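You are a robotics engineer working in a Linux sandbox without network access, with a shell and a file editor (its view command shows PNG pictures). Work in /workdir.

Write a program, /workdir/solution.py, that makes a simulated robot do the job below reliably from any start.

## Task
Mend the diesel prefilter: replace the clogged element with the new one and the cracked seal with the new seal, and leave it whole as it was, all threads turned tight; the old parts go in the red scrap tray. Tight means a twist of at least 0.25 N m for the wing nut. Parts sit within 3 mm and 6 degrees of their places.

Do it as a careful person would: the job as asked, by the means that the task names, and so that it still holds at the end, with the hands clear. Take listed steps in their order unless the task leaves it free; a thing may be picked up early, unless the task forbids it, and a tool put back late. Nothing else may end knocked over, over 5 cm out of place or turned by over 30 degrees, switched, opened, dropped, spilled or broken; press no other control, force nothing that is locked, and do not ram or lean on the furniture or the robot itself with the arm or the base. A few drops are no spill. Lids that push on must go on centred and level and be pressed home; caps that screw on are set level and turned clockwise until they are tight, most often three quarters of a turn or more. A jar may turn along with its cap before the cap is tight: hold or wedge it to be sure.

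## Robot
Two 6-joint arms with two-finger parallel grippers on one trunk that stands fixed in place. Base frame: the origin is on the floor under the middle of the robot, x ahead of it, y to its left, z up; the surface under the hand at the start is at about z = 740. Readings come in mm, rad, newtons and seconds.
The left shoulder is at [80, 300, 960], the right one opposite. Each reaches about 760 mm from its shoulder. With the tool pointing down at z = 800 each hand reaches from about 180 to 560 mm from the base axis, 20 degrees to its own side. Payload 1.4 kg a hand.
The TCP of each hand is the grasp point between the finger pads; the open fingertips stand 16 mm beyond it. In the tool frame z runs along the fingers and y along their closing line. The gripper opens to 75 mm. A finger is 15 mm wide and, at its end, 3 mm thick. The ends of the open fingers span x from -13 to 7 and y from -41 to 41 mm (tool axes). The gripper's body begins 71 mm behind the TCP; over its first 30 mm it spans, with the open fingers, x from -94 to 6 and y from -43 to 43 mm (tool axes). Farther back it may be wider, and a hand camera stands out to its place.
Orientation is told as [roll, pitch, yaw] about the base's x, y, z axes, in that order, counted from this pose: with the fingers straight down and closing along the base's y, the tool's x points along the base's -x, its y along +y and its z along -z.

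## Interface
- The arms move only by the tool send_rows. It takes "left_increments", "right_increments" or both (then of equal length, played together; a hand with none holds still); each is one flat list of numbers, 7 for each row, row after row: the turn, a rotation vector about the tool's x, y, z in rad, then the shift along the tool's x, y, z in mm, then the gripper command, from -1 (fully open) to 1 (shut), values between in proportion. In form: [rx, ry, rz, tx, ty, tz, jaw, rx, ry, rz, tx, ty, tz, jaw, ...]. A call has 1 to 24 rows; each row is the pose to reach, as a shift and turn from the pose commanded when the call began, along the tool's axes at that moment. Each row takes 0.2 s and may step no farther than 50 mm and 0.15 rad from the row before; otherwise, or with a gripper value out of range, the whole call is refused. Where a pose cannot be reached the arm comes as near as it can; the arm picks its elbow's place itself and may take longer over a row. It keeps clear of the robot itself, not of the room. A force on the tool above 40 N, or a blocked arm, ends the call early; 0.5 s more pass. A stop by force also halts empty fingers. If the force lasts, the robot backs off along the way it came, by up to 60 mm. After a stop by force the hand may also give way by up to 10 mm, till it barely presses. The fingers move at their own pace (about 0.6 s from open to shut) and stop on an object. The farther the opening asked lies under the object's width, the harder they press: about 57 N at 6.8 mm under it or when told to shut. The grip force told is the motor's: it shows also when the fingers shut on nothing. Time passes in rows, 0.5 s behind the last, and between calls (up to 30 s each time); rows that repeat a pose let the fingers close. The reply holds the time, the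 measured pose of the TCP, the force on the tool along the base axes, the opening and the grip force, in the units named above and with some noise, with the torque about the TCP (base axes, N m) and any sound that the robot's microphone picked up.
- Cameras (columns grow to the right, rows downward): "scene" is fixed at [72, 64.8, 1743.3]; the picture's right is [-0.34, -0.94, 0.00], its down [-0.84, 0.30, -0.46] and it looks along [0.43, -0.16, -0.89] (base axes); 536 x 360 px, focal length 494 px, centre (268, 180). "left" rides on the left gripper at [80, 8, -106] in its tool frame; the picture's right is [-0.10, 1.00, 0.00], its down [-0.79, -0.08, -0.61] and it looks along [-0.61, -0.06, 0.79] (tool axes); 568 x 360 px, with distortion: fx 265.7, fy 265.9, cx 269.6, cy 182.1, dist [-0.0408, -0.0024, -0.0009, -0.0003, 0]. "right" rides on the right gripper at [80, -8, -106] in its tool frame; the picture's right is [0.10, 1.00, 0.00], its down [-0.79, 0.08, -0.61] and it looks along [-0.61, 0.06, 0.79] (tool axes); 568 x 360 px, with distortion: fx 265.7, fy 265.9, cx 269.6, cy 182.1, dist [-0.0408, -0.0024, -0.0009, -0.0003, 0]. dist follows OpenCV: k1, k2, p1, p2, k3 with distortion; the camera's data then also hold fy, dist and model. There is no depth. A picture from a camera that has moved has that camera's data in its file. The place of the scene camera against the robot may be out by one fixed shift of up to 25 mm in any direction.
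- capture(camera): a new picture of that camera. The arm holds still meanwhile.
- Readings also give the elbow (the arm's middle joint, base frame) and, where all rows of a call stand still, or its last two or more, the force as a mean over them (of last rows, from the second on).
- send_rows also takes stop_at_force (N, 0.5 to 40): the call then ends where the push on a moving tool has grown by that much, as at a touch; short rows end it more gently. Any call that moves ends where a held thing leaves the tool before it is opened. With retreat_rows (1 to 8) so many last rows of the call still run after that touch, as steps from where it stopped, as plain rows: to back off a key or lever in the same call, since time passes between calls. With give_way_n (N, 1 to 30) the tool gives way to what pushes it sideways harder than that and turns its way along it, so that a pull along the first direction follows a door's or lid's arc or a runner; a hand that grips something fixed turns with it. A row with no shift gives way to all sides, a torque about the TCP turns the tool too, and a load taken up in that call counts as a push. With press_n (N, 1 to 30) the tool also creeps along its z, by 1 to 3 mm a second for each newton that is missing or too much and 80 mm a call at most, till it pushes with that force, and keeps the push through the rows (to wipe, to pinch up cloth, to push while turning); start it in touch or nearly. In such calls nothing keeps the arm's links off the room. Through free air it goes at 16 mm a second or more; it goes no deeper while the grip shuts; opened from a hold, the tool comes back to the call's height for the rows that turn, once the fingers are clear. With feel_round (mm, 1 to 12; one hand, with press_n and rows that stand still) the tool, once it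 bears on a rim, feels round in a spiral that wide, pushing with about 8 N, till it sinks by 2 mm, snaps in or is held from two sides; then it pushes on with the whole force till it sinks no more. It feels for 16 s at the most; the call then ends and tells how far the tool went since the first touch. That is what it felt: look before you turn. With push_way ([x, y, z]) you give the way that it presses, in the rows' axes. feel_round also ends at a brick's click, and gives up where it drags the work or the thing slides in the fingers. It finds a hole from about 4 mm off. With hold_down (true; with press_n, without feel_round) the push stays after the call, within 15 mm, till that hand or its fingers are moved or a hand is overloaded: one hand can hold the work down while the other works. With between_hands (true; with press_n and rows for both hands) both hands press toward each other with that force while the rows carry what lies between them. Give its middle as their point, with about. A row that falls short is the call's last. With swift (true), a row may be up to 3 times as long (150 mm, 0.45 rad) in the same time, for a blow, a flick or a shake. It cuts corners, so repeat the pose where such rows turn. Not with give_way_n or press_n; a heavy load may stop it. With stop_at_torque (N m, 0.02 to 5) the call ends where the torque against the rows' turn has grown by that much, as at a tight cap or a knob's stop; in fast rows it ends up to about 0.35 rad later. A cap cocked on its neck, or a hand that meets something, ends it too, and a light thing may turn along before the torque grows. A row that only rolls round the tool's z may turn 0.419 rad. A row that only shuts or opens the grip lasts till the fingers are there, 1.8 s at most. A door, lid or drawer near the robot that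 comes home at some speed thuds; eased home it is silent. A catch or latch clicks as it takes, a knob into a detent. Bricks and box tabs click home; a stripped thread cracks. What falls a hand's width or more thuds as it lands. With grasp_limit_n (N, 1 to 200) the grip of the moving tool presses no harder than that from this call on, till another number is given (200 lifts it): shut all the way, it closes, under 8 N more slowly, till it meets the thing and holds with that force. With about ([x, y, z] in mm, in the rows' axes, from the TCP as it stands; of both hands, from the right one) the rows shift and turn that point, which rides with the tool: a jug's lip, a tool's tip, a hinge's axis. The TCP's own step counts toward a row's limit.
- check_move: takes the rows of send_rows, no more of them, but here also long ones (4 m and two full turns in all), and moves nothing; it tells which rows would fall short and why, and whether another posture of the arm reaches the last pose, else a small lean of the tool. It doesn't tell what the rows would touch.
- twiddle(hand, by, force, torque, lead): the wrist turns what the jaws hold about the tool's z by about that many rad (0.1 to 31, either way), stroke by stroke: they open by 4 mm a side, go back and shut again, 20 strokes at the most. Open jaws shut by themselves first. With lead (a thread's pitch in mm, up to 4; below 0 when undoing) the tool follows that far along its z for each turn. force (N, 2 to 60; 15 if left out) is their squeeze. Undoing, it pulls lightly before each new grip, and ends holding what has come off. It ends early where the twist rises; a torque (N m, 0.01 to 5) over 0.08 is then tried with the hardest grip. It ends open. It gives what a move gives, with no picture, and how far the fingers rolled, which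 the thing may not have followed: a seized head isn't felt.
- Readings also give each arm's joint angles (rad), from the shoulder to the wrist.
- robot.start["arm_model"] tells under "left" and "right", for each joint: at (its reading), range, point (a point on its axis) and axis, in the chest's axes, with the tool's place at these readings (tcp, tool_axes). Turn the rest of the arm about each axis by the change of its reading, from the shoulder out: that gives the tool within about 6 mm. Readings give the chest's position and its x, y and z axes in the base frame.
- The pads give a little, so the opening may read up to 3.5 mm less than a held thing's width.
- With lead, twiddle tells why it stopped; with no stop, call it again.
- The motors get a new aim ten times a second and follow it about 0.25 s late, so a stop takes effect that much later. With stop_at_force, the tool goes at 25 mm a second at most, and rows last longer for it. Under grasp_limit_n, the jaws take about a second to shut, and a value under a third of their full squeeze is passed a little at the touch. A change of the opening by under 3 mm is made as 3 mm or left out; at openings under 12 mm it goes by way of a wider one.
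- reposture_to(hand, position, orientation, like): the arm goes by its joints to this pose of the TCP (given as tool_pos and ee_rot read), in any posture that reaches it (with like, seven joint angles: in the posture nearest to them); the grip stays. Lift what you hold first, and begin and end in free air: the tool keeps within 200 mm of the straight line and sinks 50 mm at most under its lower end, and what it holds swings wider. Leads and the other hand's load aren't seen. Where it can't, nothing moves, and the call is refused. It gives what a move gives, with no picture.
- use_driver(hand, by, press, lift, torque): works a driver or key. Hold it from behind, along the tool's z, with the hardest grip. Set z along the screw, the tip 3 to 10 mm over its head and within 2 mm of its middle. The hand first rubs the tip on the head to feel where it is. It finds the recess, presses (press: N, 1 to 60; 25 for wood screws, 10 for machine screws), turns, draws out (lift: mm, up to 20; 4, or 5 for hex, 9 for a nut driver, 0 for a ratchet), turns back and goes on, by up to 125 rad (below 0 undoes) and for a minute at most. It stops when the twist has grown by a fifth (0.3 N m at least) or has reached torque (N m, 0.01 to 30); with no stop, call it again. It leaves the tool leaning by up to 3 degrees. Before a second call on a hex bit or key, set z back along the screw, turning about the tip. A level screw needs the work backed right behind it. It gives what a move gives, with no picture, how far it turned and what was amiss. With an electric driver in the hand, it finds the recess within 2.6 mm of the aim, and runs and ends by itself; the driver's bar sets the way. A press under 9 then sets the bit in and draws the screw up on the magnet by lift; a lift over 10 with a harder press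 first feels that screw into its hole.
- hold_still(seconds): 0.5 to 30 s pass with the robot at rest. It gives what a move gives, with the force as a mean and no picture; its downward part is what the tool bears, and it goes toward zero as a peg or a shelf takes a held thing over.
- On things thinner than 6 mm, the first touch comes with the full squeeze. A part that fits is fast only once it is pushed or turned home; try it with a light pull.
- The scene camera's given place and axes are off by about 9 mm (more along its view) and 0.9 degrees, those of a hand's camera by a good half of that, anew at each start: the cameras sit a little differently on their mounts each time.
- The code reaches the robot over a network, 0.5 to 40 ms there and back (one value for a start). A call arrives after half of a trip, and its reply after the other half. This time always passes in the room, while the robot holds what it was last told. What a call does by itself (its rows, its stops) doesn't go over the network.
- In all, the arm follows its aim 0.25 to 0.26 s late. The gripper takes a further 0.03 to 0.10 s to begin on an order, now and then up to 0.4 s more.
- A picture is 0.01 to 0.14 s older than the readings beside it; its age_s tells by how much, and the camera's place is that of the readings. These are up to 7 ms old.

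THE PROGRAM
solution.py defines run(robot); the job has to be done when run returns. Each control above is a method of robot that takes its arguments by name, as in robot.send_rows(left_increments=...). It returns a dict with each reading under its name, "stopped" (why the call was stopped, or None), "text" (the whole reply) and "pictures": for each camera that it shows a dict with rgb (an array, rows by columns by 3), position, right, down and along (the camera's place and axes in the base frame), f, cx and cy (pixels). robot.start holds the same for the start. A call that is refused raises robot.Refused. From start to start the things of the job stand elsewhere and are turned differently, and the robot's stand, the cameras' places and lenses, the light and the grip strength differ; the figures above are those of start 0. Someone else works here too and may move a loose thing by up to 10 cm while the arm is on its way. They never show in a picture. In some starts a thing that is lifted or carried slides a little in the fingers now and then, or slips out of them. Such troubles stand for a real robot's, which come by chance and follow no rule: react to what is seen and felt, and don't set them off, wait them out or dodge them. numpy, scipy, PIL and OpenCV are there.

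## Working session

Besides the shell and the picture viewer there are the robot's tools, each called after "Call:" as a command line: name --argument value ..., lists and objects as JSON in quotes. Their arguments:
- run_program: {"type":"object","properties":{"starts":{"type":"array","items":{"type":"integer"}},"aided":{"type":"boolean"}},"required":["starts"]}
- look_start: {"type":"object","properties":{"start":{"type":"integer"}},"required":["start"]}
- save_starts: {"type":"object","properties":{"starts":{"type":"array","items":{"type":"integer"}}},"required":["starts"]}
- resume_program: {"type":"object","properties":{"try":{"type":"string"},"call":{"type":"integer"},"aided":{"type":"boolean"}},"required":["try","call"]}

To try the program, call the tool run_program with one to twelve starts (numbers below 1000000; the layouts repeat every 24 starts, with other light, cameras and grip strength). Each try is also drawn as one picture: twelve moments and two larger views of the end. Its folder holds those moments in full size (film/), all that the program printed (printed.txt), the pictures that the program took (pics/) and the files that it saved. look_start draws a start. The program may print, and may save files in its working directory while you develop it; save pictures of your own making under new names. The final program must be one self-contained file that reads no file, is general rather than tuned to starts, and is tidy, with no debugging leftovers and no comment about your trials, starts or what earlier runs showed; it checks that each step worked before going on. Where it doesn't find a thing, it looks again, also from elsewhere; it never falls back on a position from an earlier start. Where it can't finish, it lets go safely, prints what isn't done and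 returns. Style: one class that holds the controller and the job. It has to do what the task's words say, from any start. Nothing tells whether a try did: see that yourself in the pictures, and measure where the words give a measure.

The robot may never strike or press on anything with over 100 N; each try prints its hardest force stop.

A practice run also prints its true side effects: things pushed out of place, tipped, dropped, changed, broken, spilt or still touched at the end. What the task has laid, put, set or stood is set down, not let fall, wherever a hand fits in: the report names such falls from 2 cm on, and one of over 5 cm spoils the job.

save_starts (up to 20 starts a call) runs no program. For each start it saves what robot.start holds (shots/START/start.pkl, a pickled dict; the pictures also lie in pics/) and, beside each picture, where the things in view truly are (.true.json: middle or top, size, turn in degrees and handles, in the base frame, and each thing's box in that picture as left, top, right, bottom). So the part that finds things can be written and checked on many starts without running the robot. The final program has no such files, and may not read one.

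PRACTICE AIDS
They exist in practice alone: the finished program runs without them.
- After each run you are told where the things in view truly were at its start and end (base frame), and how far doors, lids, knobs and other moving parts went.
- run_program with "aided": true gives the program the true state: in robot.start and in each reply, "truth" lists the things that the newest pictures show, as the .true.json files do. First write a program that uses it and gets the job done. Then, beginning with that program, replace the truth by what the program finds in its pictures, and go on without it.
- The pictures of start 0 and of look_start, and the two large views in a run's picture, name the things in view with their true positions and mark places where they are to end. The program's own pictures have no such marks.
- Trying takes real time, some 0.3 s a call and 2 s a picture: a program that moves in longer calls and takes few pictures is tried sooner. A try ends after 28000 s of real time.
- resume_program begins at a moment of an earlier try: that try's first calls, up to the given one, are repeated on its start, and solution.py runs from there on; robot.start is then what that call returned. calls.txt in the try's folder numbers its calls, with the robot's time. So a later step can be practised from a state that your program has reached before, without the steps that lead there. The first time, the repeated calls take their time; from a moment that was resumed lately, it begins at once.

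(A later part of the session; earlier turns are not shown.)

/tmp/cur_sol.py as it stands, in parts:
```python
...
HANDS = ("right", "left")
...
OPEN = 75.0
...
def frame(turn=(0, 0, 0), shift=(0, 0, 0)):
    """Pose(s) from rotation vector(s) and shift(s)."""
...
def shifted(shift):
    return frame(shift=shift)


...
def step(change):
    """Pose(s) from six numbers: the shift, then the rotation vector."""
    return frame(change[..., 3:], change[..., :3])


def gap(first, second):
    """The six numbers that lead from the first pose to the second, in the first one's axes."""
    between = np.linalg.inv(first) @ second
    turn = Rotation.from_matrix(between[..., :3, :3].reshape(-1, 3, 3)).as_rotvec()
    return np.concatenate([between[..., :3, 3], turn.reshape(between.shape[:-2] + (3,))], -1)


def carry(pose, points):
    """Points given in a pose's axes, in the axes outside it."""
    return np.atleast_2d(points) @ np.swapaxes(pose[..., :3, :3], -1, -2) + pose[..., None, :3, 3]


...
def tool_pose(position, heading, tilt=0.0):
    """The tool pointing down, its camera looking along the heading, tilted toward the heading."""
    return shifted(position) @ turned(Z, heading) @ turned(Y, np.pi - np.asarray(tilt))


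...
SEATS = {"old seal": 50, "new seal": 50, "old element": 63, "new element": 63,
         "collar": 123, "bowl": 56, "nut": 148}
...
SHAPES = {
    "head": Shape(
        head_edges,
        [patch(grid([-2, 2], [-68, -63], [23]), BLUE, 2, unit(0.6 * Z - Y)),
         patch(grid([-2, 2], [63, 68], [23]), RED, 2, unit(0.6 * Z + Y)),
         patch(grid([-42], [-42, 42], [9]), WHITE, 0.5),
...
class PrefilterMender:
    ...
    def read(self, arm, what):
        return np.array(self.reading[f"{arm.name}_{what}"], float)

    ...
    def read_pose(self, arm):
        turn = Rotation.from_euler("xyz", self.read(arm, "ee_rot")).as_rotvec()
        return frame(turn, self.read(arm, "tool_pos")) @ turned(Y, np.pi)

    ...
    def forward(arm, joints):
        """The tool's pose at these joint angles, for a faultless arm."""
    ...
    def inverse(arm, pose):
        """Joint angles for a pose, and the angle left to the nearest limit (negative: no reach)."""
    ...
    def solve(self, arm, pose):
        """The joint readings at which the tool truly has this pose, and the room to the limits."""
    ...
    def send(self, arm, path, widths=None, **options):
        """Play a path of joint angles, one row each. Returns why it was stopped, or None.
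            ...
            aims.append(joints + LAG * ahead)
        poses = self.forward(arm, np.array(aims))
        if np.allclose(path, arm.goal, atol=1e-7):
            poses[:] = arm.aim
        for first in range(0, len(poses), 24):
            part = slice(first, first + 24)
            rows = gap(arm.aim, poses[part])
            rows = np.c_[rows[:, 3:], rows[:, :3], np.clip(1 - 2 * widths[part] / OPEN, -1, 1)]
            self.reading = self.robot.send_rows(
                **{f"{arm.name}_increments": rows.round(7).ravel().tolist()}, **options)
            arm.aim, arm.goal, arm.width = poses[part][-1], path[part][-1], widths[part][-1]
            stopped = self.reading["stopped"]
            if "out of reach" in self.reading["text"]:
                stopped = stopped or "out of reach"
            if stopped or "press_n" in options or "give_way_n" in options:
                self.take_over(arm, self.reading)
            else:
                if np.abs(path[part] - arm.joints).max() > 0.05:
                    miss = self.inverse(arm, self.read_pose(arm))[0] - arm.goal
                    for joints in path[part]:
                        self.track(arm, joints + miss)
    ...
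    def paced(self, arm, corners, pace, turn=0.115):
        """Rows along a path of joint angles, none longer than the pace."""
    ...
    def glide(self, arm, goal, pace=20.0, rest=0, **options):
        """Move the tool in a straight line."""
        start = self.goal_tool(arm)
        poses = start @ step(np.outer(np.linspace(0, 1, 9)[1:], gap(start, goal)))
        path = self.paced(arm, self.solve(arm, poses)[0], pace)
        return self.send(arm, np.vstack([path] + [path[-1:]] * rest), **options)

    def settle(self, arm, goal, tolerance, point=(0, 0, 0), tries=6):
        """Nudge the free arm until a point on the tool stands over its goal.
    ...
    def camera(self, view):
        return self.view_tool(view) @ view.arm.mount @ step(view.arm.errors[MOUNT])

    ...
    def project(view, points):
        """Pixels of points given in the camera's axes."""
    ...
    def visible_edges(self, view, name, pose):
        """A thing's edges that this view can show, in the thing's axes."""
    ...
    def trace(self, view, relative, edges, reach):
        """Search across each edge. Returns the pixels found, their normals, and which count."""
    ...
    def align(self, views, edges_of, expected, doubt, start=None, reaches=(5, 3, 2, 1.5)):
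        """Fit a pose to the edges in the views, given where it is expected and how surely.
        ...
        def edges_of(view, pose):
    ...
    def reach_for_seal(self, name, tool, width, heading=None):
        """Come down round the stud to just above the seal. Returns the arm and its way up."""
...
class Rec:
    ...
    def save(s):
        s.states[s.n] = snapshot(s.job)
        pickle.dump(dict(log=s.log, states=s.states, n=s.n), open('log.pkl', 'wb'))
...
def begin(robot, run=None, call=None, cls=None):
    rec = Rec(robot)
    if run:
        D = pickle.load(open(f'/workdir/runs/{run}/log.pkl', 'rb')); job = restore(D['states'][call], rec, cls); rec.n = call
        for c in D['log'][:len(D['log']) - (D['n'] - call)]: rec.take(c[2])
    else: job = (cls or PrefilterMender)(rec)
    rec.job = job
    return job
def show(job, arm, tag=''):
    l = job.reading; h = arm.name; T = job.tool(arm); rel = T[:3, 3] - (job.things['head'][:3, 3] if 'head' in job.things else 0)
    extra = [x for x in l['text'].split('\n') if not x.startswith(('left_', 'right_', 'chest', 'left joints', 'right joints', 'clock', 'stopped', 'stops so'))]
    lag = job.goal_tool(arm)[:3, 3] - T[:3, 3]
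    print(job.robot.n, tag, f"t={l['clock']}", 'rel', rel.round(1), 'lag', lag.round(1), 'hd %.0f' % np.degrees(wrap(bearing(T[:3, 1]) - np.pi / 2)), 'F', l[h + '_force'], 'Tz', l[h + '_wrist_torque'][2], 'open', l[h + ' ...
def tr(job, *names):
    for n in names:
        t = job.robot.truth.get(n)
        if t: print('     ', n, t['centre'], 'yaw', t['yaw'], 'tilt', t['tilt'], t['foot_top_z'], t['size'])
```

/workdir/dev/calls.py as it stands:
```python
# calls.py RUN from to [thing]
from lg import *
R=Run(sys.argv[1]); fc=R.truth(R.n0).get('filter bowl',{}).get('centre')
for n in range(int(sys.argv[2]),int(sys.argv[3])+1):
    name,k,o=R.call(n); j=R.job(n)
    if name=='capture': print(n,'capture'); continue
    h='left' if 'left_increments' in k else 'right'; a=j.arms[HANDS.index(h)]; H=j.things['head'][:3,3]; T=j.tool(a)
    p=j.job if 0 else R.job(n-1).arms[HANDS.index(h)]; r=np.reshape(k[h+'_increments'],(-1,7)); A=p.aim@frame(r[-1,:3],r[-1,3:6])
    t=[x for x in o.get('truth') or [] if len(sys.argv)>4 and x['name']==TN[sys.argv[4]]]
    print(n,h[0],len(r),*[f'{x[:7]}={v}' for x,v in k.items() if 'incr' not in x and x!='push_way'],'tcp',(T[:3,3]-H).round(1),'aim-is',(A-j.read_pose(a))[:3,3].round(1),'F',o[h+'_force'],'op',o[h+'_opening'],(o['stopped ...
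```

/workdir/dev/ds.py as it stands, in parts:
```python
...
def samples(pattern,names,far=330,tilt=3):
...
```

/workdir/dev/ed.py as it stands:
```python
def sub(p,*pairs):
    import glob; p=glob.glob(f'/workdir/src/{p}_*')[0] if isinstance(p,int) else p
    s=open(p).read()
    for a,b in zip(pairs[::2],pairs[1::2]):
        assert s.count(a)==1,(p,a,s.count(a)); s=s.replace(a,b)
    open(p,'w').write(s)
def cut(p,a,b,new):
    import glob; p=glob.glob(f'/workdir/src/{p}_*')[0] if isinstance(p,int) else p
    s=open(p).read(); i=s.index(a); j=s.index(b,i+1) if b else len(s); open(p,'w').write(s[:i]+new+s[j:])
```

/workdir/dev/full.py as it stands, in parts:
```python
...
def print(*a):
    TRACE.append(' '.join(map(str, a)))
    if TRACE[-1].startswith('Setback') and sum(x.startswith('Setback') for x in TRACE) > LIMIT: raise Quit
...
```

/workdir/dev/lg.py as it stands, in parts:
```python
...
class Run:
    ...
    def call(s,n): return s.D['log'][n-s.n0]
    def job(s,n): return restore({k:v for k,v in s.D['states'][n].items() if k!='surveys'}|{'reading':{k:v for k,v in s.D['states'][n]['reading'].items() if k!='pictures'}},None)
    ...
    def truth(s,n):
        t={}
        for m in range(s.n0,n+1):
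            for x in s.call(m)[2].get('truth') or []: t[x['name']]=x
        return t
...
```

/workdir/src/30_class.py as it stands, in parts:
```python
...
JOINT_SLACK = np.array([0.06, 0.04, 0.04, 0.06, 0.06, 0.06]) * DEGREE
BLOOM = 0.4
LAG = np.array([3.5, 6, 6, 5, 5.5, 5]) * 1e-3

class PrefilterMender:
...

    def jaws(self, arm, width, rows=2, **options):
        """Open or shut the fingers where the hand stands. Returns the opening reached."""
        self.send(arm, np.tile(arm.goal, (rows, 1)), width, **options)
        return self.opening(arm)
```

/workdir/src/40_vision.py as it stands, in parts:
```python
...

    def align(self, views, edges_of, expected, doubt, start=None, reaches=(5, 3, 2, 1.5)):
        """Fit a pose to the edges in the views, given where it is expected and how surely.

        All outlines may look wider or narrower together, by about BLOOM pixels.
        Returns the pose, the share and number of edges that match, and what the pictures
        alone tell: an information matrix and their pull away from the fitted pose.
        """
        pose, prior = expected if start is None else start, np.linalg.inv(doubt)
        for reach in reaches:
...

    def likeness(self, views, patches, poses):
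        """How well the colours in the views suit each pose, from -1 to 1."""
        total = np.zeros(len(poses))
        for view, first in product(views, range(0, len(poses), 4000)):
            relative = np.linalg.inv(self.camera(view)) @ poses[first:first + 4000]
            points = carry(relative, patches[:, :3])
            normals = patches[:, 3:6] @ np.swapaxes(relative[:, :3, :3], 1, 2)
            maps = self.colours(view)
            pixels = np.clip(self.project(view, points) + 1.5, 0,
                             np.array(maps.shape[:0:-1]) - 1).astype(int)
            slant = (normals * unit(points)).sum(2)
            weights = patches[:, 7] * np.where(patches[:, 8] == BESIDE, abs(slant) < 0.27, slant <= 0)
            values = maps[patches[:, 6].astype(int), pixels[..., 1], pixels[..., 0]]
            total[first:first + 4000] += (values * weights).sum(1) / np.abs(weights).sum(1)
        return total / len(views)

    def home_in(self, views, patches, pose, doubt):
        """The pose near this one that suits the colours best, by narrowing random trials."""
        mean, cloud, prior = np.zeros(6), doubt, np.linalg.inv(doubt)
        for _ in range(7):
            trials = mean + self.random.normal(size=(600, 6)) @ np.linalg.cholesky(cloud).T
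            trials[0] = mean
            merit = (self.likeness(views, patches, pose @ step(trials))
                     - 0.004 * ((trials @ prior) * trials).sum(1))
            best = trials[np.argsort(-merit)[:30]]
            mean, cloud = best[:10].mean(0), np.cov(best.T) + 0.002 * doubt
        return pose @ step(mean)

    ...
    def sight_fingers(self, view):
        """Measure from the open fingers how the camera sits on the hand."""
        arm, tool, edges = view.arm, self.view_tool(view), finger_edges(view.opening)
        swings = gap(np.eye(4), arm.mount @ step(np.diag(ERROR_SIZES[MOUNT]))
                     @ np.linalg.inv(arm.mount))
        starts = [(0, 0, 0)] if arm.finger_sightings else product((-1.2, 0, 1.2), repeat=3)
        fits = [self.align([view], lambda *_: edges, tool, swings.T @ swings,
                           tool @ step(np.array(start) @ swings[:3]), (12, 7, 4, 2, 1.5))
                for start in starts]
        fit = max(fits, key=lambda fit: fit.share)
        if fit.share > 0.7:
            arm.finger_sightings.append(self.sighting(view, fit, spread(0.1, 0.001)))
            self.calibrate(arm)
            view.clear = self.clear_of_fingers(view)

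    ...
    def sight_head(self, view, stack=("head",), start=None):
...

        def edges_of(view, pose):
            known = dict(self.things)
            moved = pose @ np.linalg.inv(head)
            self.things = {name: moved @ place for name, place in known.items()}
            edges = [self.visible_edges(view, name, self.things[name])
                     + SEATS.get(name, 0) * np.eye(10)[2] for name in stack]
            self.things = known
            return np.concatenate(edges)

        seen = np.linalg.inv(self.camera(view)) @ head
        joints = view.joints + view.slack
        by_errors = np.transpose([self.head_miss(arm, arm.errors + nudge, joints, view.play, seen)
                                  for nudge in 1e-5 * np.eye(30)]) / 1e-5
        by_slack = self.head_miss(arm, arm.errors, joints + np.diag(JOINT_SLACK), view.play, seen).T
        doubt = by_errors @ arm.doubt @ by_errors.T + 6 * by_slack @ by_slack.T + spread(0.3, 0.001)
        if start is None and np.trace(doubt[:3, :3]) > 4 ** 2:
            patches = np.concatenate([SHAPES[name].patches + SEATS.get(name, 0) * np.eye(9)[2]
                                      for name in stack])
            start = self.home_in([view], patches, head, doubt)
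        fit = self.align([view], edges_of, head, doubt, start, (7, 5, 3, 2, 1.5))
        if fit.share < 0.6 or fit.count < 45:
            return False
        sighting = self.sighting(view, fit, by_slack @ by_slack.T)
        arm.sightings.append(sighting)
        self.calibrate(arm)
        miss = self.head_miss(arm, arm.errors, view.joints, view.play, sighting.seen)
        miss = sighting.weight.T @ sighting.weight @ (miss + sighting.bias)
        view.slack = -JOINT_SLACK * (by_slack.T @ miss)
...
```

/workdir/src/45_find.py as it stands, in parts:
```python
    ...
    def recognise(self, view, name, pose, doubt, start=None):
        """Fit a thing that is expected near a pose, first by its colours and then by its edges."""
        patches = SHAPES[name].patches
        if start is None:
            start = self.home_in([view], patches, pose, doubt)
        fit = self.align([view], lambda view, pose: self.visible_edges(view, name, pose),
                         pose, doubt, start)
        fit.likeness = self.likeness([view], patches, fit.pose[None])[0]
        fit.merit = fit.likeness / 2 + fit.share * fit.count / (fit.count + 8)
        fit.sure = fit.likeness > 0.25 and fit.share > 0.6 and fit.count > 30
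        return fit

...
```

```bash
cd /workdir && cat > dev/t.py <<'E'
from lg import *
for r in ('121','122','131','143'):
  R=Run('041_start'+r); D=[];Tq=[]
  for n in range(2,R.D['n']+1):
    name,k,o=R.call(n)
    if name!='send_rows': continue
    if 'press_n' in k or o['stopped'] or 'out of reach' in o['text']: break
    j=R.job(n); h='left' if 'left_increments' in k else 'right'; a=j.arms[HANDS.index(h)]
    T=j.forward(a,a.joints); J=gap(T,j.forward(a,a.joints+1e-5*np.eye(6)))/1e-5@np.kron(np.eye(2),T[:3,:3].T)
    Tq.append(J@np.r_[np.array(o[h+'_force'])/1000,o[h+'_wrist_torque']]); D.append(j.inverse(a,a.aim)[0]-a.joints)
  D=np.array(D);Tq=np.array(Tq); print(r,len(D))
  for i in range(6):
    p=np.polyfit(D[:,i],Tq[:,i],1); print('  ',i,p.round(2),'corr %.2f'%np.corrcoef(D[:,i],Tq[:,i])[0,1],'sd %.4f max %.3f'%(D[:,i].std(),abs(D[:,i]).max()),'ratio %.1f'%(Tq[:,i].std()/D[:,i].std()))
E
python3 dev/t.py
```

```text
121 253
   0 [-19.46   0.04] corr -0.17 sd 0.0031 max 0.009 ratio 111.3
   1 [-28.7    0.12] corr -0.31 sd 0.0071 max 0.030 ratio 92.6
   2 [-53.91   0.23] corr -0.28 sd 0.0064 max 0.019 ratio 192.3
   3 [2.19 0.19] corr 0.02 sd 0.0075 max 0.029 ratio 118.0
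   4 [ 1.84 -0.01] corr 0.05 sd 0.0043 max 0.012 ratio 36.2
   5 [-11.18  -0.01] corr -0.31 sd 0.0042 max 0.015 ratio 35.6
122 123
   0 [-15.2   -0.03] corr -0.16 sd 0.0035 max 0.012 ratio 97.4
   1 [3.18 0.07] corr 0.02 sd 0.0069 max 0.021 ratio 137.7
   2 [-48.56   0.08] corr -0.27 sd 0.0094 max 0.034 ratio 183.0
   3 [18.98  0.19] corr 0.10 sd 0.0074 max 0.025 ratio 188.6
   4 [-2.24  0.  ] corr -0.10 sd 0.0051 max 0.014 ratio 22.0
   5 [-8.22  0.02] corr -0.22 sd 0.0054 max 0.017 ratio 36.7
131 231
   0 [-22.77  -0.01] corr -0.18 sd 0.0031 max 0.009 ratio 128.7
   1 [-17.59   0.05] corr -0.17 sd 0.0074 max 0.023 ratio 104.8
   2 [-48.49   0.23] corr -0.23 sd 0.0070 max 0.025 ratio 212.2
   3 [26.84  0.18] corr 0.17 sd 0.0072 max 0.028 ratio 162.5
   4 [-1.71  0.  ] corr -0.05 sd 0.0051 max 0.013 ratio 35.7
   5 [-7.35  0.02] corr -0.17 sd 0.0042 max 0.016 ratio 42.8
143 420
   0 [-31.66  -0.02] corr -0.24 sd 0.0028 max 0.011 ratio 129.4
   1 [-62.19   0.07] corr -0.68 sd 0.0103 max 0.054 ratio 91.1
   2 [-40.83   0.1 ] corr -0.22 sd 0.0060 max 0.028 ratio 183.4
   3 [-5.63  0.06] corr -0.07 sd 0.0086 max 0.038 ratio 82.9
   4 [-12.05  -0.01] corr -0.38 sd 0.0062 max 0.029 ratio 31.6
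   5 [-6.38 -0.01] corr -0.21 sd 0.0037 max 0.016 ratio 29.9
```

```bash
cd /workdir && cat > dev/t.py <<'E'
from lg import *
D=[];Tq=[]
for r in ('121','122','123','131','133','143'):
  R=Run('041_start'+r)
  for n in range(2,R.D['n']-2):
    name,k,o=R.call(n)
    if k.get('press_n')!=28 or R.call(n+2)[2]['stopped']: continue
    h='left' if 'left_increments' in k else 'right'; j2=R.job(n+2); A=j2.read_pose(j2.arms[HANDS.index(h)])
    for m in (n+2,n+1):
        x=np.reshape(R.call(m)[1][h+'_increments'],(-1,7))[-1]; A=A@np.linalg.inv(frame(x[:3],x[3:6]))
        j=R.job(m-1); a=j.arms[HANDS.index(h)]; o=R.call(m-1)[2]
        T=j.forward(a,a.joints); J=gap(T,j.forward(a,a.joints+1e-5*np.eye(6)))/1e-5@np.kron(np.eye(2),T[:3,:3].T)
        Tq.append(J@np.r_[np.array(o[h+'_force'])/1000,o[h+'_wrist_torque']]); D.append(j.inverse(a,A)[0]-a.joints)
    print(r,n,(A-R.job(n-2).arms[HANDS.index(h)].aim)[:3,3].round(),D[-1].round(3)*1000,Tq[-1])
D=np.array(D);Tq=np.array(Tq); print(-(D*Tq).sum(0)/(D*D).sum(0))
E
python3 dev/t.py
```

```text
121 311 [ -5.   3. -78.] [ -27.  121.   58. -195. -121.  -25.] [ 2.71 -8.49 -2.52  2.41  1.21  0.29]
121 324 [ -3.   1. -74.] [  40.  125.   48. -182.  100.   34.] [-3.4  -8.82 -2.97  1.84 -1.17 -0.29]
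122 305 [  3.  -5. -77.] [  25.  119.   33. -171.  153.   23.] [-1.82 -8.51 -2.52  2.03 -1.72 -0.17]
122 321 [ -4.  -0. -81.] [ -37.  136.   40. -169. -121.  -32.] [ 2.99 -9.79 -2.41  2.03  1.52  0.39]
122 335 [ -5.  -2. -86.] [  33.  141.   36. -176.  134.   30.] [-2.83 -9.91 -2.48  2.4  -1.57 -0.54]
123 288 [  4.  -0. -69.] [ -37.  126.   37. -186. -108.  -16.] [ 2.52 -7.78 -2.14  2.27  1.29  0.21]
123 302 [  3.   2. -76.] [  29.  133.   38. -194.   78.   21.] [-1.88 -7.93 -2.11  2.84 -0.88 -0.3 ]
131 284 [  6.   3. -77.] [ -15.  105.   40. -170. -162.  -16.] [ 0.86 -7.36 -1.22  2.47  1.78  0.25]
131 299 [  4.  -1. -84.] [  29.  136.   37. -201.  106.    9.] [-2.67 -8.7  -1.89  2.92 -1.29 -0.3 ]
131 317 [  5.   1. -83.] [ -33.  136.   27. -183. -120.  -34.] [ 2.26 -8.38 -1.82  2.19  1.49  0.35]
131 334 [  5.   0. -86.] [  27.  146.   15. -176.  116.   24.] [-2.49 -9.03 -2.16  2.43 -1.44 -0.37]
133 374 [ -1.  -7. -68.] [ -32.  110.   24. -148. -147.  -17.] [ 1.84 -8.16 -2.61  1.84  1.76  0.14]
133 389 [ -4.  -2. -75.] [  32.  132.   35. -167.  121.   29.] [-2.59 -8.56 -2.19  2.39 -1.32 -0.45]
143 503 [ -5.  -1. -79.] [ -31.  133.   48. -187. -118.  -20.] [ 2.49 -8.93 -2.6   2.6   1.37  0.27]
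143 516 [ -1.   3. -75.] [  43.  131.   33. -176.  106.   33.] [-2.57 -8.63 -1.76  2.72 -1.34 -0.41]
[80.64 69.66 72.08 10.67  9.94 11.3 ]
```

```bash
cd /workdir
python3 - <<'E'
import sys; sys.path.insert(0,'dev')
from ed import *
sub(30,"BLOOM = 0.4\n","STIFFNESS = np.array([80, 75, 75, 10, 10, 10]) * 1e3\n",
'''    def jaws(self''','''    def bearing_down(self, arm, pose, force):
        """The joints' aim at which the soft arm, held at this pose, pushes straight down."""
        joints = self.solve(arm, pose)[0]
        rise = (self.forward(arm, joints + 1e-4 * np.eye(6)) - self.forward(arm, joints))[:, 2, 3]
        return joints - force * rise / 1e-4 / STIFFNESS

    def jaws(self''')
cut(40,"    def align(","    def likeness(",'''    def align(self, view, edges_of, expected, doubt, start, reaches=(5, 3, 2, 1.5), size=0.0):
        """Fit a pose to the edges in the view, given where it is expected and how surely.

        All outlines may look a little wider or narrower, and the thing's size may be off by
        the given fraction. Returns the pose, the share and number of edges that match, and
        what the picture alone tells: an information matrix and its pull away from that pose.
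        """
        pose, prior, to_camera = start, np.linalg.inv(doubt), np.linalg.inv(self.camera(view))
        fit = SimpleNamespace(pose=start, share=0, count=0)
        for reach in reaches:
            edges, relative = edges_of(pose), to_camera @ pose
            if len(edges) < 6:
                return fit
            pixels, normals, found = self.trace(view, relative, edges, reach)
            trials = relative @ step(np.r_[np.zeros((1, 6)), 1e-4 * np.eye(6)])
            misses = ((self.project(view, carry(trials, edges[:, :3])) - pixels) * normals).sum(2)
            miss, slope = misses[0], (misses[1:] - misses[0]).T / 1e-4
            flaws = np.c_[np.full(len(miss), 0.4), size * slope[:, :3] @ np.linalg.inv(relative)[:3, 3]]
            change, back = np.zeros(6), gap(pose, expected)
            for scale in np.geomspace(reach, reach / 4, 6):
                weight = np.diag(1.5 * found / (1 + ((miss + slope @ change) / scale) ** 2))
                shared = weight @ flaws
                weighted = slope.T @ (weight - shared @ np.linalg.solve(flaws.T @ shared + np.eye(2), shared.T))
                change = np.linalg.solve(weighted @ slope + prior, prior @ back - weighted @ miss)
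            pose, miss = pose @ step(change), miss + slope @ change
        matched = found & (np.abs(miss) < 0.9)
        return SimpleNamespace(pose=pose, share=matched.mean(), count=matched.sum(),
                               information=weighted @ slope, pull=-weighted @ miss)

''')
sub(40,"self.align([view], lambda *_: edges,","self.align(view, lambda _: edges,","def edges_of(view, pose):","def edges_of(pose):",
'''        if start is None and np.trace(doubt[:3, :3]) > 4 ** 2:
            patches = np.concatenate([SHAPES[name].patches + SEATS.get(name, 0) * np.eye(9)[2]
                                      for name in stack])
            start = self.home_in([view], patches, head, doubt)
        fit = self.align([view],''','''        if start is None:
            patches = np.concatenate([SHAPES[name].patches + SEATS.get(name, 0) * np.eye(9)[2]
                                      for name in stack])
            vague = np.trace(doubt[:3, :3]) > 4 ** 2
            start = self.home_in(view, patches, head, doubt) if vague else head
        fit = self.align(view,''',
'''def likeness(self, views, patches, poses):
        """How well the colours in the views suit each pose, from -1 to 1."""
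        total = np.zeros(len(poses))
        for view, first in product(views, range(0, len(poses), 4000)):''','''def likeness(self, view, patches, poses):
        """How well the colours in the view suit each pose, from -1 to 1."""
        total = np.zeros(len(poses))
        for first in range(0, len(poses), 4000):''',"] += (values","] = (values","return total / len(views)","return total",
"def home_in(self, views,","def home_in(self, view,","self.likeness(views, patches, pose @","self.likeness(view, patches, pose @")
import re
for f in ('src/45_find.py','src/50_plan.py'):
    s=open(f).read(); s=re.sub(r'(likeness|home_in)\(\[view\]',r'\1(view',s); open(f,'w').write(s)
sub(45,'''self.align([view], lambda view, pose: self.visible_edges(view, name, pose),
                         pose, doubt, start)''','''self.align(view, lambda pose: self.visible_edges(view, name, pose), pose, doubt, start,
                         size=0.012 * (name != "head"))''')
E
cat > dev/e19.py <<'E'
def run(robot):
    job = begin(robot, *RESUME); s = job
    try:
        tool = tool_pose(3 * Z, 0, -0.3) @ shifted(-7 * Z)
        for heading in (1.3, -1.3):
            arm, way = s.reach_for_seal('new seal', tool, OPEN, heading)
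            t = s.robot.truth['new seal']; z = t['centre'][2] - 793
            s.glide(arm, shifted(z * Z) @ way[0], 10); s.settle(arm, shifted(z * Z) @ way[0], 0.8); show(s, arm, 'at'); tr(s, 'new seal')
            s.jaws(arm, 0, grasp_limit_n=200); show(s, arm, 'grip'); tr(s, 'new seal')
            for f in (4, 10, 16, 22, 28):
                s.send(arm, s.paced(arm, s.bearing_down(arm, way[0], f), 8)); show(s, arm, f); tr(s, 'new seal')
            s.glide(arm, s.tool(arm)); show(s, arm, 'ease')
            s.jaws(arm, OPEN); show(s, arm, 'open'); s.glide(arm, way[-1], 20); tr(s, 'new seal')
            if s.robot.truth['new seal']['centre'][2] < 794: break
    finally: job.robot.save()
RESUME = ('041_start131', 276)
E
dev/mk e19.py
```

```text
(no output)
```

Call:
resume_program --try "041_start131" --call 276 --aided true

```text
start 131: the program ran to its end; ended at 458 s after 33 calls; force stops 0; side effects: none; picture: runs/043_start131/film.png
truly, at the start (base frame, mm): new seal middle [490.0, -374.0, 755.0], turned -72.0 degrees; new element middle [406.0, -264.0, 770.0], turned -155.0 degrees; filter bowl middle [500.0, -150.0, 842.0], turned -90.0 degrees; wing nut middle [500.0, -150.0, 899.0], turned -90.0 degrees; clogged element middle [500.0, -150.0, 833.0], turned -90.0 degrees; cracked seal middle [500.0, -150.0, 793.0], turned -90.0 degrees; scrap top [500.0, 120.0, 744.0], turned -90.0 degrees; seal rest middle [490.0, -374.0, 746.0], turned -72.0 degrees; red scrap tray middle [500.0, 120.0, 755.0], turned -90.0 degrees; leaflet middle [708.0, -65.0, 873.0], turned -99.0 degrees
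truly, at the end (base frame, mm): new seal middle [500.0, -150.0, 794.0], turned -61.0 degrees; new element middle [406.0, -264.0, 770.0], turned -155.0 degrees; element collar middle [387.0, -370.0, 749.0], turned -64.0 degrees; filter bowl middle [320.0, -11.0, 786.0], turned -33.0 degrees; wing nut middle [336.0, -149.0, 752.0], turned -123.0 degrees; clogged element middle [503.0, 71.0, 774.0], turned -47.0 degrees; cracked seal middle [523.0, 174.0, 747.0], turned -61.0 degrees; scrap top [500.0, 120.0, 744.0], turned -90.0 degrees; leaflet middle [708.0, -65.0, 873.0], turned -99.0 degrees; seal rest middle [490.0, -374.0, 746.0], turned -72.0 degrees; red scrap tray middle [500.0, 120.0, 755.0], turned -90.0 degrees
     new seal [501.0, -149.0, 802.0] yaw -60.0 tilt 6 [795.0, 809.0] [58.0, 58.0, 6.0]
286 22 t=424.6 rel [-5.   2.2 57.2] lag [-59.6  -8.4 -74.1] hd 123 F [-2.0, 0.4, 22.8] Tz -0.05 open 56.7 59.1  
      new seal [501.0, -150.0, 802.0] yaw -60.0 tilt 6 [795.0, 809.0] [58.0, 58.0, 6.0]
287 28 t=425.9 rel [-6.6  1.7 49.2] lag [-77.5 -11.1 -83.3] hd 123 F [1.2, 1.3, 25.1] Tz 0.01 open 56.7 59.2  
      new seal [500.0, -150.0, 796.0] yaw -61.0 tilt 7 [788.0, 804.0] [58.0, 58.0, 6.0]
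288 ease t=427.7 rel [-1.6  1.6 56.2] lag [-5.9  1.3 -8.1] hd 123 F [2.3, 1.1, 1.0] Tz 0.03 open 56.7 59.1  
289 open t=428.8 rel [-1.4  2.1 56.5] lag [-5.7  0.3 -7.9] hd 123 F [-2.3, -1.1, -0.2] Tz -0.05 open 74.7 0.0  
      new seal [500.0, -150.0, 794.0] yaw -61.0 tilt 3 [790.0, 799.0] [58.0, 58.0, 6.0]
300 at t=445.0 rel [ 0.7 -1.6 59.7] lag [ 0.1 -1.  -0.8] hd -72 F [0.1, -0.5, -0.5] Tz -0.04 open 74.7 0.1  
      new seal [500.0, -150.0, 794.0] yaw -61.0 tilt 3 [790.0, 799.0] [58.0, 58.0, 6.0]
301 grip t=446.6 rel [ 0.1 -1.7 59.5] lag [ 0.7 -0.9 -0.5] hd -72 F [-2.9, -0.3, -0.8] Tz 0.04 open 56.1 59.0  
      new seal [500.0, -150.0, 794.0] yaw -61.0 tilt 3 [790.0, 799.0] [58.0, 58.0, 6.0]
302 4 t=447.7 rel [ 0.1 -2.5 57.9] lag [ -6.7  -6.1 -13.5] hd -72 F [-0.5, -0.1, 4.9] Tz 0.1 open 56.1 59.3  
      new seal [500.0, -150.0, 794.0] yaw -61.0 tilt 3 [790.0, 799.0] [58.0, 58.0, 6.0]
303 10 t=449.0 rel [-0.2 -2.9 55.8] lag [-18.3 -16.6 -33.7] hd -72 F [2.2, 0.7, 10.8] Tz -0.02 open 56.1 59.1  
      new seal [500.0, -150.0, 794.0] yaw -61.0 tilt 3 [790.0, 799.0] [58.0, 58.0, 6.0]
304 16 t=450.3 rel [-0.4 -3.5 53.6] lag [-31.3 -27.  -52.2] hd -72 F [2.2, 0.8, 15.2] Tz 0.05 open 56.1 58.7  
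      new seal [500.0, -150.0, 794.0] yaw -61.0 tilt 3 [790.0, 798.0] [58.0, 58.0, 6.0]
305 22 t=451.7 rel [-3.2 -4.  50.1] lag [-42.3 -38.6 -67.9] hd -72 F [2.5, 1.0, 21.2] Tz 0.04 open 56.1 58.4  
      new seal [500.0, -150.0, 794.0] yaw -61.0 tilt 2 [790.0, 798.0] [58.0, 58.0, 6.0]
306 28 t=453.0 rel [-3.9 -4.5 47.9] lag [-56.5 -49.8 -83.5] hd -71 F [-1.5, 0.9, 25.2] Tz -0.02 open 56.1 58.1  
      new seal [500.0, -150.0, 794.0] yaw -61.0 tilt 1 [790.0, 797.0] [58.0, 58.0, 6.0]
307 ease t=454.8 rel [ 0.3 -1.7 57.5] lag [ -4.4  -3.5 -10.5] hd -72 F [3.1, 1.0, 0.2] Tz -0.05 open 56.1 58.6  
308 open t=455.9 rel [ 1.9 -1.1 56.9] lag [-5.7 -4.6 -9.9] hd -72 F [-0.3, 0.1, 1.5] Tz 0.05 open 75.0 0.0  
      new seal [500.0, -150.0, 794.0] yaw -61.0 tilt 2 [790.0, 798.0] [58.0, 58.0, 6.0]
```

```bash
cd /workdir && sed -i 's/(4, 10, 16, 22, 28)/(24, 30, 36)/; s/if s.robot.truth.*break//' dev/e19.py && dev/mk e19.py
```

```text
(no output)
```

Call:
resume_program --try "041_start131" --call 276 --aided true

```text
start 131: the program ran to its end; ended at 456 s after 25 calls; force stops 0; side effects: none; picture: runs/044_start131/film.png
truly, at the start (base frame, mm): new seal middle [490.0, -374.0, 755.0], turned -72.0 degrees; new element middle [406.0, -264.0, 770.0], turned -155.0 degrees; filter bowl middle [500.0, -150.0, 842.0], turned -90.0 degrees; wing nut middle [500.0, -150.0, 899.0], turned -90.0 degrees; clogged element middle [500.0, -150.0, 833.0], turned -90.0 degrees; cracked seal middle [500.0, -150.0, 793.0], turned -90.0 degrees; scrap top [500.0, 120.0, 744.0], turned -90.0 degrees; seal rest middle [490.0, -374.0, 746.0], turned -72.0 degrees; red scrap tray middle [500.0, 120.0, 755.0], turned -90.0 degrees; leaflet middle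 [708.0, -65.0, 873.0], turned -99.0 degrees
truly, at the end (base frame, mm): new seal middle [500.0, -150.0, 793.0], turned -62.0 degrees; new element middle [406.0, -264.0, 770.0], turned -155.0 degrees; element collar middle [387.0, -370.0, 749.0], turned -64.0 degrees; filter bowl middle [320.0, -11.0, 786.0], turned -33.0 degrees; wing nut middle [336.0, -149.0, 752.0], turned -123.0 degrees; clogged element middle [503.0, 71.0, 774.0], turned -47.0 degrees; cracked seal middle [523.0, 174.0, 747.0], turned -61.0 degrees; scrap top [500.0, 120.0, 744.0], turned -90.0 degrees; leaflet middle [708.0, -65.0, 873.0], turned -99.0 degrees; seal rest middle [490.0, -374.0, 746.0], turned -72.0 degrees; red scrap tray middle [500.0, 120.0, 755.0], turned -90.0 degrees
l [501.0, -149.0, 802.0] yaw -60.0 tilt 6 [796.0, 809.0] [58.0, 58.0, 6.0]
282 grip t=419.3 rel [-0.6  2.1 66.5] lag [-0.6 -0.2  2.2] hd 123 F [1.2, -0.6, 0.1] Tz -0.04 open 56.7 59.0  
      new seal [501.0, -149.0, 802.0] yaw -60.0 tilt 6 [796.0, 809.0] [58.0, 58.0, 6.0]
283 24 t=422.8 rel [-4.8  2.3 55. ] lag [-66.1  -9.5 -77.8] hd 123 F [1.2, 1.3, 23.9] Tz -0.03 open 56.7 58.5  
      new seal [501.0, -150.0, 801.0] yaw -60.0 tilt 7 [794.0, 809.0] [58.0, 58.0, 6.0]
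284 30 t=424.2 rel [-7.   1.1 46.2] lag [-83.8 -11.3 -85.7] hd 123 F [3.2, 3.0, 27.8] Tz 0.01 open 56.7 58.9  
      new seal [500.0, -150.0, 798.0] yaw -60.0 tilt 8 [789.0, 807.0] [58.0, 58.0, 6.0]
285 36 t=425.5 rel [-8.3  1.  41.9] lag [-102.9  -14.8  -96.5] hd 123 F [3.5, 2.7, 30.6] Tz -0.01 open 57.0 59.2  
      new seal [500.0, -150.0, 797.0] yaw -60.0 tilt 8 [789.0, 806.0] [58.0, 58.0, 6.0]
286 ease t=427.6 rel [-1.8  2.2 56.7] lag [ -7.1  -0.7 -15.7] hd 122 F [-2.8, -1.2, 1.4] Tz 0.02 open 57.0 58.5  
287 open t=428.7 rel [-2.3  3.  56. ] lag [ -6.8  -1.  -14.8] hd 123 F [-4.0, -1.7, 1.6] Tz -0.01 open 75.0 0.0  
      new seal [500.0, -150.0, 797.0] yaw -61.0 tilt 8 [788.0, 805.0] [58.0, 58.0, 6.0]
294 at t=442.3 rel [ 0.7 -1.8 64.2] lag [-0.3  0.4 -0.5] hd -72 F [0.4, 0.2, 1.3] Tz -0.01 open 75.0 0.0  
      new seal [500.0, -150.0, 797.0] yaw -61.0 tilt 8 [788.0, 805.0] [58.0, 58.0, 6.0]
295 grip t=443.9 rel [ 0.7 -2.1 63.9] lag [-0.3  0.8 -0.2] hd -72 F [-3.3, -0.4, 1.8] Tz -0.05 open 56.4 58.8  
      new seal [500.0, -150.0, 797.0] yaw -61.0 tilt 8 [788.0, 805.0] [58.0, 58.0, 6.0]
296 24 t=447.6 rel [-3.3 -4.2 49.6] lag [-46.9 -42.6 -73.5] hd -72 F [1.8, 0.3, 22.1] Tz 0.15 open 56.1 57.8  
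      new seal [500.0, -150.0, 793.0] yaw -62.0 tilt 0 [790.0, 796.0] [58.0, 58.0, 6.0]
297 30 t=448.9 rel [-5.1 -5.2 44. ] lag [-60.6 -52.5 -85.2] hd -72 F [-0.4, 1.8, 27.1] Tz 0.03 open 56.1 58.0  
      new seal [500.0, -150.0, 793.0] yaw -62.0 tilt 0 [790.0, 796.0] [58.0, 58.0, 6.0]
298 36 t=450.3 rel [-5.3 -6.2 41.4] lag [-76.4 -63.3 -98.3] hd -72 F [5.3, 1.3, 32.1] Tz 0.03 open 56.1 57.9  
      new seal [500.0, -150.0, 793.0] yaw -62.0 tilt 0 [790.0, 796.0] [58.0, 58.0, 6.0]
299 ease t=452.4 rel [-0.2 -2.7 56.4] lag [ -5.6  -3.5 -16. ] hd -72 F [-7.7, -1.3, 1.1] Tz 0.01 open 56.1 57.8  
300 open t=453.5 rel [ 0.8 -2.9 53. ] lag [ -6.   -3.5 -11.6] hd -72 F [-1.0, 0.1, 0.0] Tz -0.02 open 75.0 0.1  
      new seal [500.0, -150.0, 793.0] yaw -62.0 tilt 1 [790.0, 797.0] [58.0, 58.0, 6.0]
```

```bash
cd /workdir && sed -i "s/'041_start131', 276/'041_start121', 272/" dev/e19.py && dev/mk e19.py
```

```text
(no output)
```

Call:
resume_program --try "041_start121" --call 272 --aided true

```text
start 121: the program ran to its end; ended at 466 s after 27 calls; force stops 0; side effects: none; picture: runs/045_start121/film.png
truly, at the start (base frame, mm): new seal middle [419.0, -300.0, 755.0], turned -125.0 degrees; new element middle [442.0, -158.0, 770.0], turned 75.0 degrees; filter bowl middle [400.0, -50.0, 842.0], turned -90.0 degrees; wing nut middle [400.0, -50.0, 899.0], turned -90.0 degrees; clogged element middle [400.0, -50.0, 833.0], turned -90.0 degrees; cracked seal middle [400.0, -50.0, 793.0], turned -90.0 degrees; scrap top [400.0, 220.0, 744.0], turned -90.0 degrees; seal rest middle [419.0, -300.0, 746.0], turned -125.0 degrees; red scrap tray middle [400.0, 220.0, 755.0], turned -90.0 degrees; leaflet middle [666.0, -55.0, 873.0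], turned -91.0 degrees
truly, at the end (base frame, mm): new seal middle [401.0, -49.0, 800.0], turned -66.0 degrees; new element middle [442.0, -158.0, 770.0], turned 75.0 degrees; element collar middle [273.0, 86.0, 749.0], turned -64.0 degrees; filter bowl middle [289.0, -362.0, 786.0], turned -79.0 degrees; wing nut middle [354.0, -231.0, 752.0], turned -141.0 degrees; clogged element middle [397.0, 167.0, 774.0], turned -64.0 degrees; cracked seal middle [424.0, 269.0, 747.0], turned -82.0 degrees; scrap top [400.0, 220.0, 744.0], turned -90.0 degrees; leaflet middle [666.0, -55.0, 873.0], turned -91.0 degrees; seal rest middle [419.0, -300.0, 746.0], turned -125.0 degrees; red scrap tray middle [400.0, 220.0, 755.0], turned -90.0 degrees
, -49.0, 802.0] yaw -67.0 tilt 21 [787.0, 816.0] [58.0, 58.0, 6.0]
278 grip t=431.7 rel [-0.2  2.2 67.2] lag [-1.2 -0.4  1.4] hd 124 F [-0.9, 0.2, 1.6] Tz 0.05 open 54.7 49.8  
      new seal [401.0, -50.0, 802.0] yaw -68.0 tilt 20 [788.0, 816.0] [58.0, 58.0, 6.0]
279 24 t=434.6 rel [-2.3  1.5 60.4] lag [-39.8  -6.8 -75.1] hd 124 F [-1.1, 0.5, 26.7] Tz 0.13 open 54.7 49.9  
      new seal [401.0, -50.0, 802.0] yaw -68.0 tilt 19 [788.0, 816.0] [58.0, 58.0, 6.0]
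280 30 t=435.7 rel [-3.3 -0.2 55.3] lag [-50.6  -7.7 -86.9] hd 124 F [-0.2, 2.6, 32.2] Tz 0.09 open 54.7 50.2  
      new seal [401.0, -50.0, 802.0] yaw -68.0 tilt 19 [788.0, 815.0] [58.0, 58.0, 6.0]
281 36 t=436.9 rel [-4.5  0.8 54.3] lag [ -61.3  -12.2 -102.1] hd 124 F [1.7, 3.8, 35.9] Tz 0.15 open 54.7 49.6  
      new seal [401.0, -50.0, 802.0] yaw -68.0 tilt 19 [788.0, 815.0] [58.0, 58.0, 6.0]
282 ease t=438.6 rel [-0.3  1.1 66.1] lag [ -4.5  -0.2 -12.2] hd 124 F [-5.1, -8.1, 2.1] Tz 0.12 open 54.7 50.0  
283 open t=439.7 rel [-0.5  2.1 65.9] lag [ -4.3  -1.2 -12. ] hd 124 F [-1.8, -2.0, 1.2] Tz -0.05 open 74.8 0.0  
      new seal [401.0, -50.0, 802.0] yaw -68.0 tilt 19 [788.0, 815.0] [58.0, 58.0, 6.0]
292 at t=453.6 rel [ 1.6 -0.8 70. ] lag [ 0.3 -0.9  0.3] hd -41 F [-9.2, -3.4, 0.8] Tz 0.07 open 74.8 0.1  
      new seal [401.0, -50.0, 802.0] yaw -68.0 tilt 19 [788.0, 815.0] [58.0, 58.0, 6.0]
293 grip t=454.7 rel [ 2.1 -0.4 70.3] lag [-0.4 -1.2 -0.1] hd -41 F [0.6, -0.3, -0.2] Tz 0.01 open 55.9 50.1  
      new seal [401.0, -50.0, 802.0] yaw -68.0 tilt 19 [788.0, 815.0] [58.0, 58.0, 6.0]
294 24 t=458.0 rel [ 2.6 -1.2 62.3] lag [ -9.6 -44.1 -79.1] hd -41 F [-4.8, -3.8, 26.8] Tz -0.04 open 55.9 49.7  
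      new seal [401.0, -49.0, 800.0] yaw -66.0 tilt 16 [788.0, 812.0] [58.0, 58.0, 6.0]
295 30 t=459.2 rel [-0.1 -3.3 56.4] lag [-10.6 -53.8 -90.5] hd -41 F [-2.4, -1.4, 30.5] Tz -0.19 open 55.9 49.9  
      new seal [401.0, -49.0, 800.0] yaw -66.0 tilt 16 [788.0, 812.0] [58.0, 58.0, 6.0]
296 36 t=460.5 rel [-0.3 -3.6 54.7] lag [ -14.   -66.6 -105.1] hd -41 F [2.0, -0.3, 35.9] Tz 0.02 open 55.9 50.5  
      new seal [401.0, -49.0, 800.0] yaw -66.0 tilt 15 [788.0, 812.0] [58.0, 58.0, 6.0]
297 ease t=462.4 rel [ 1.6  0.6 67. ] lag [ -2.2  -4.  -12.7] hd -40 F [4.8, 1.4, 0.8] Tz -0.12 open 55.9 49.9  
298 open t=464.0 rel [ 1.3  0.3 67.5] lag [ -2.2  -3.5 -13.2] hd -40 F [-2.3, -1.0, 0.0] Tz -0.01 open 75.0 0.0  
      new seal [401.0, -49.0, 800.0] yaw -66.0 tilt 15 [788.0, 811.0] [58.0, 58.0, 6.0]
```

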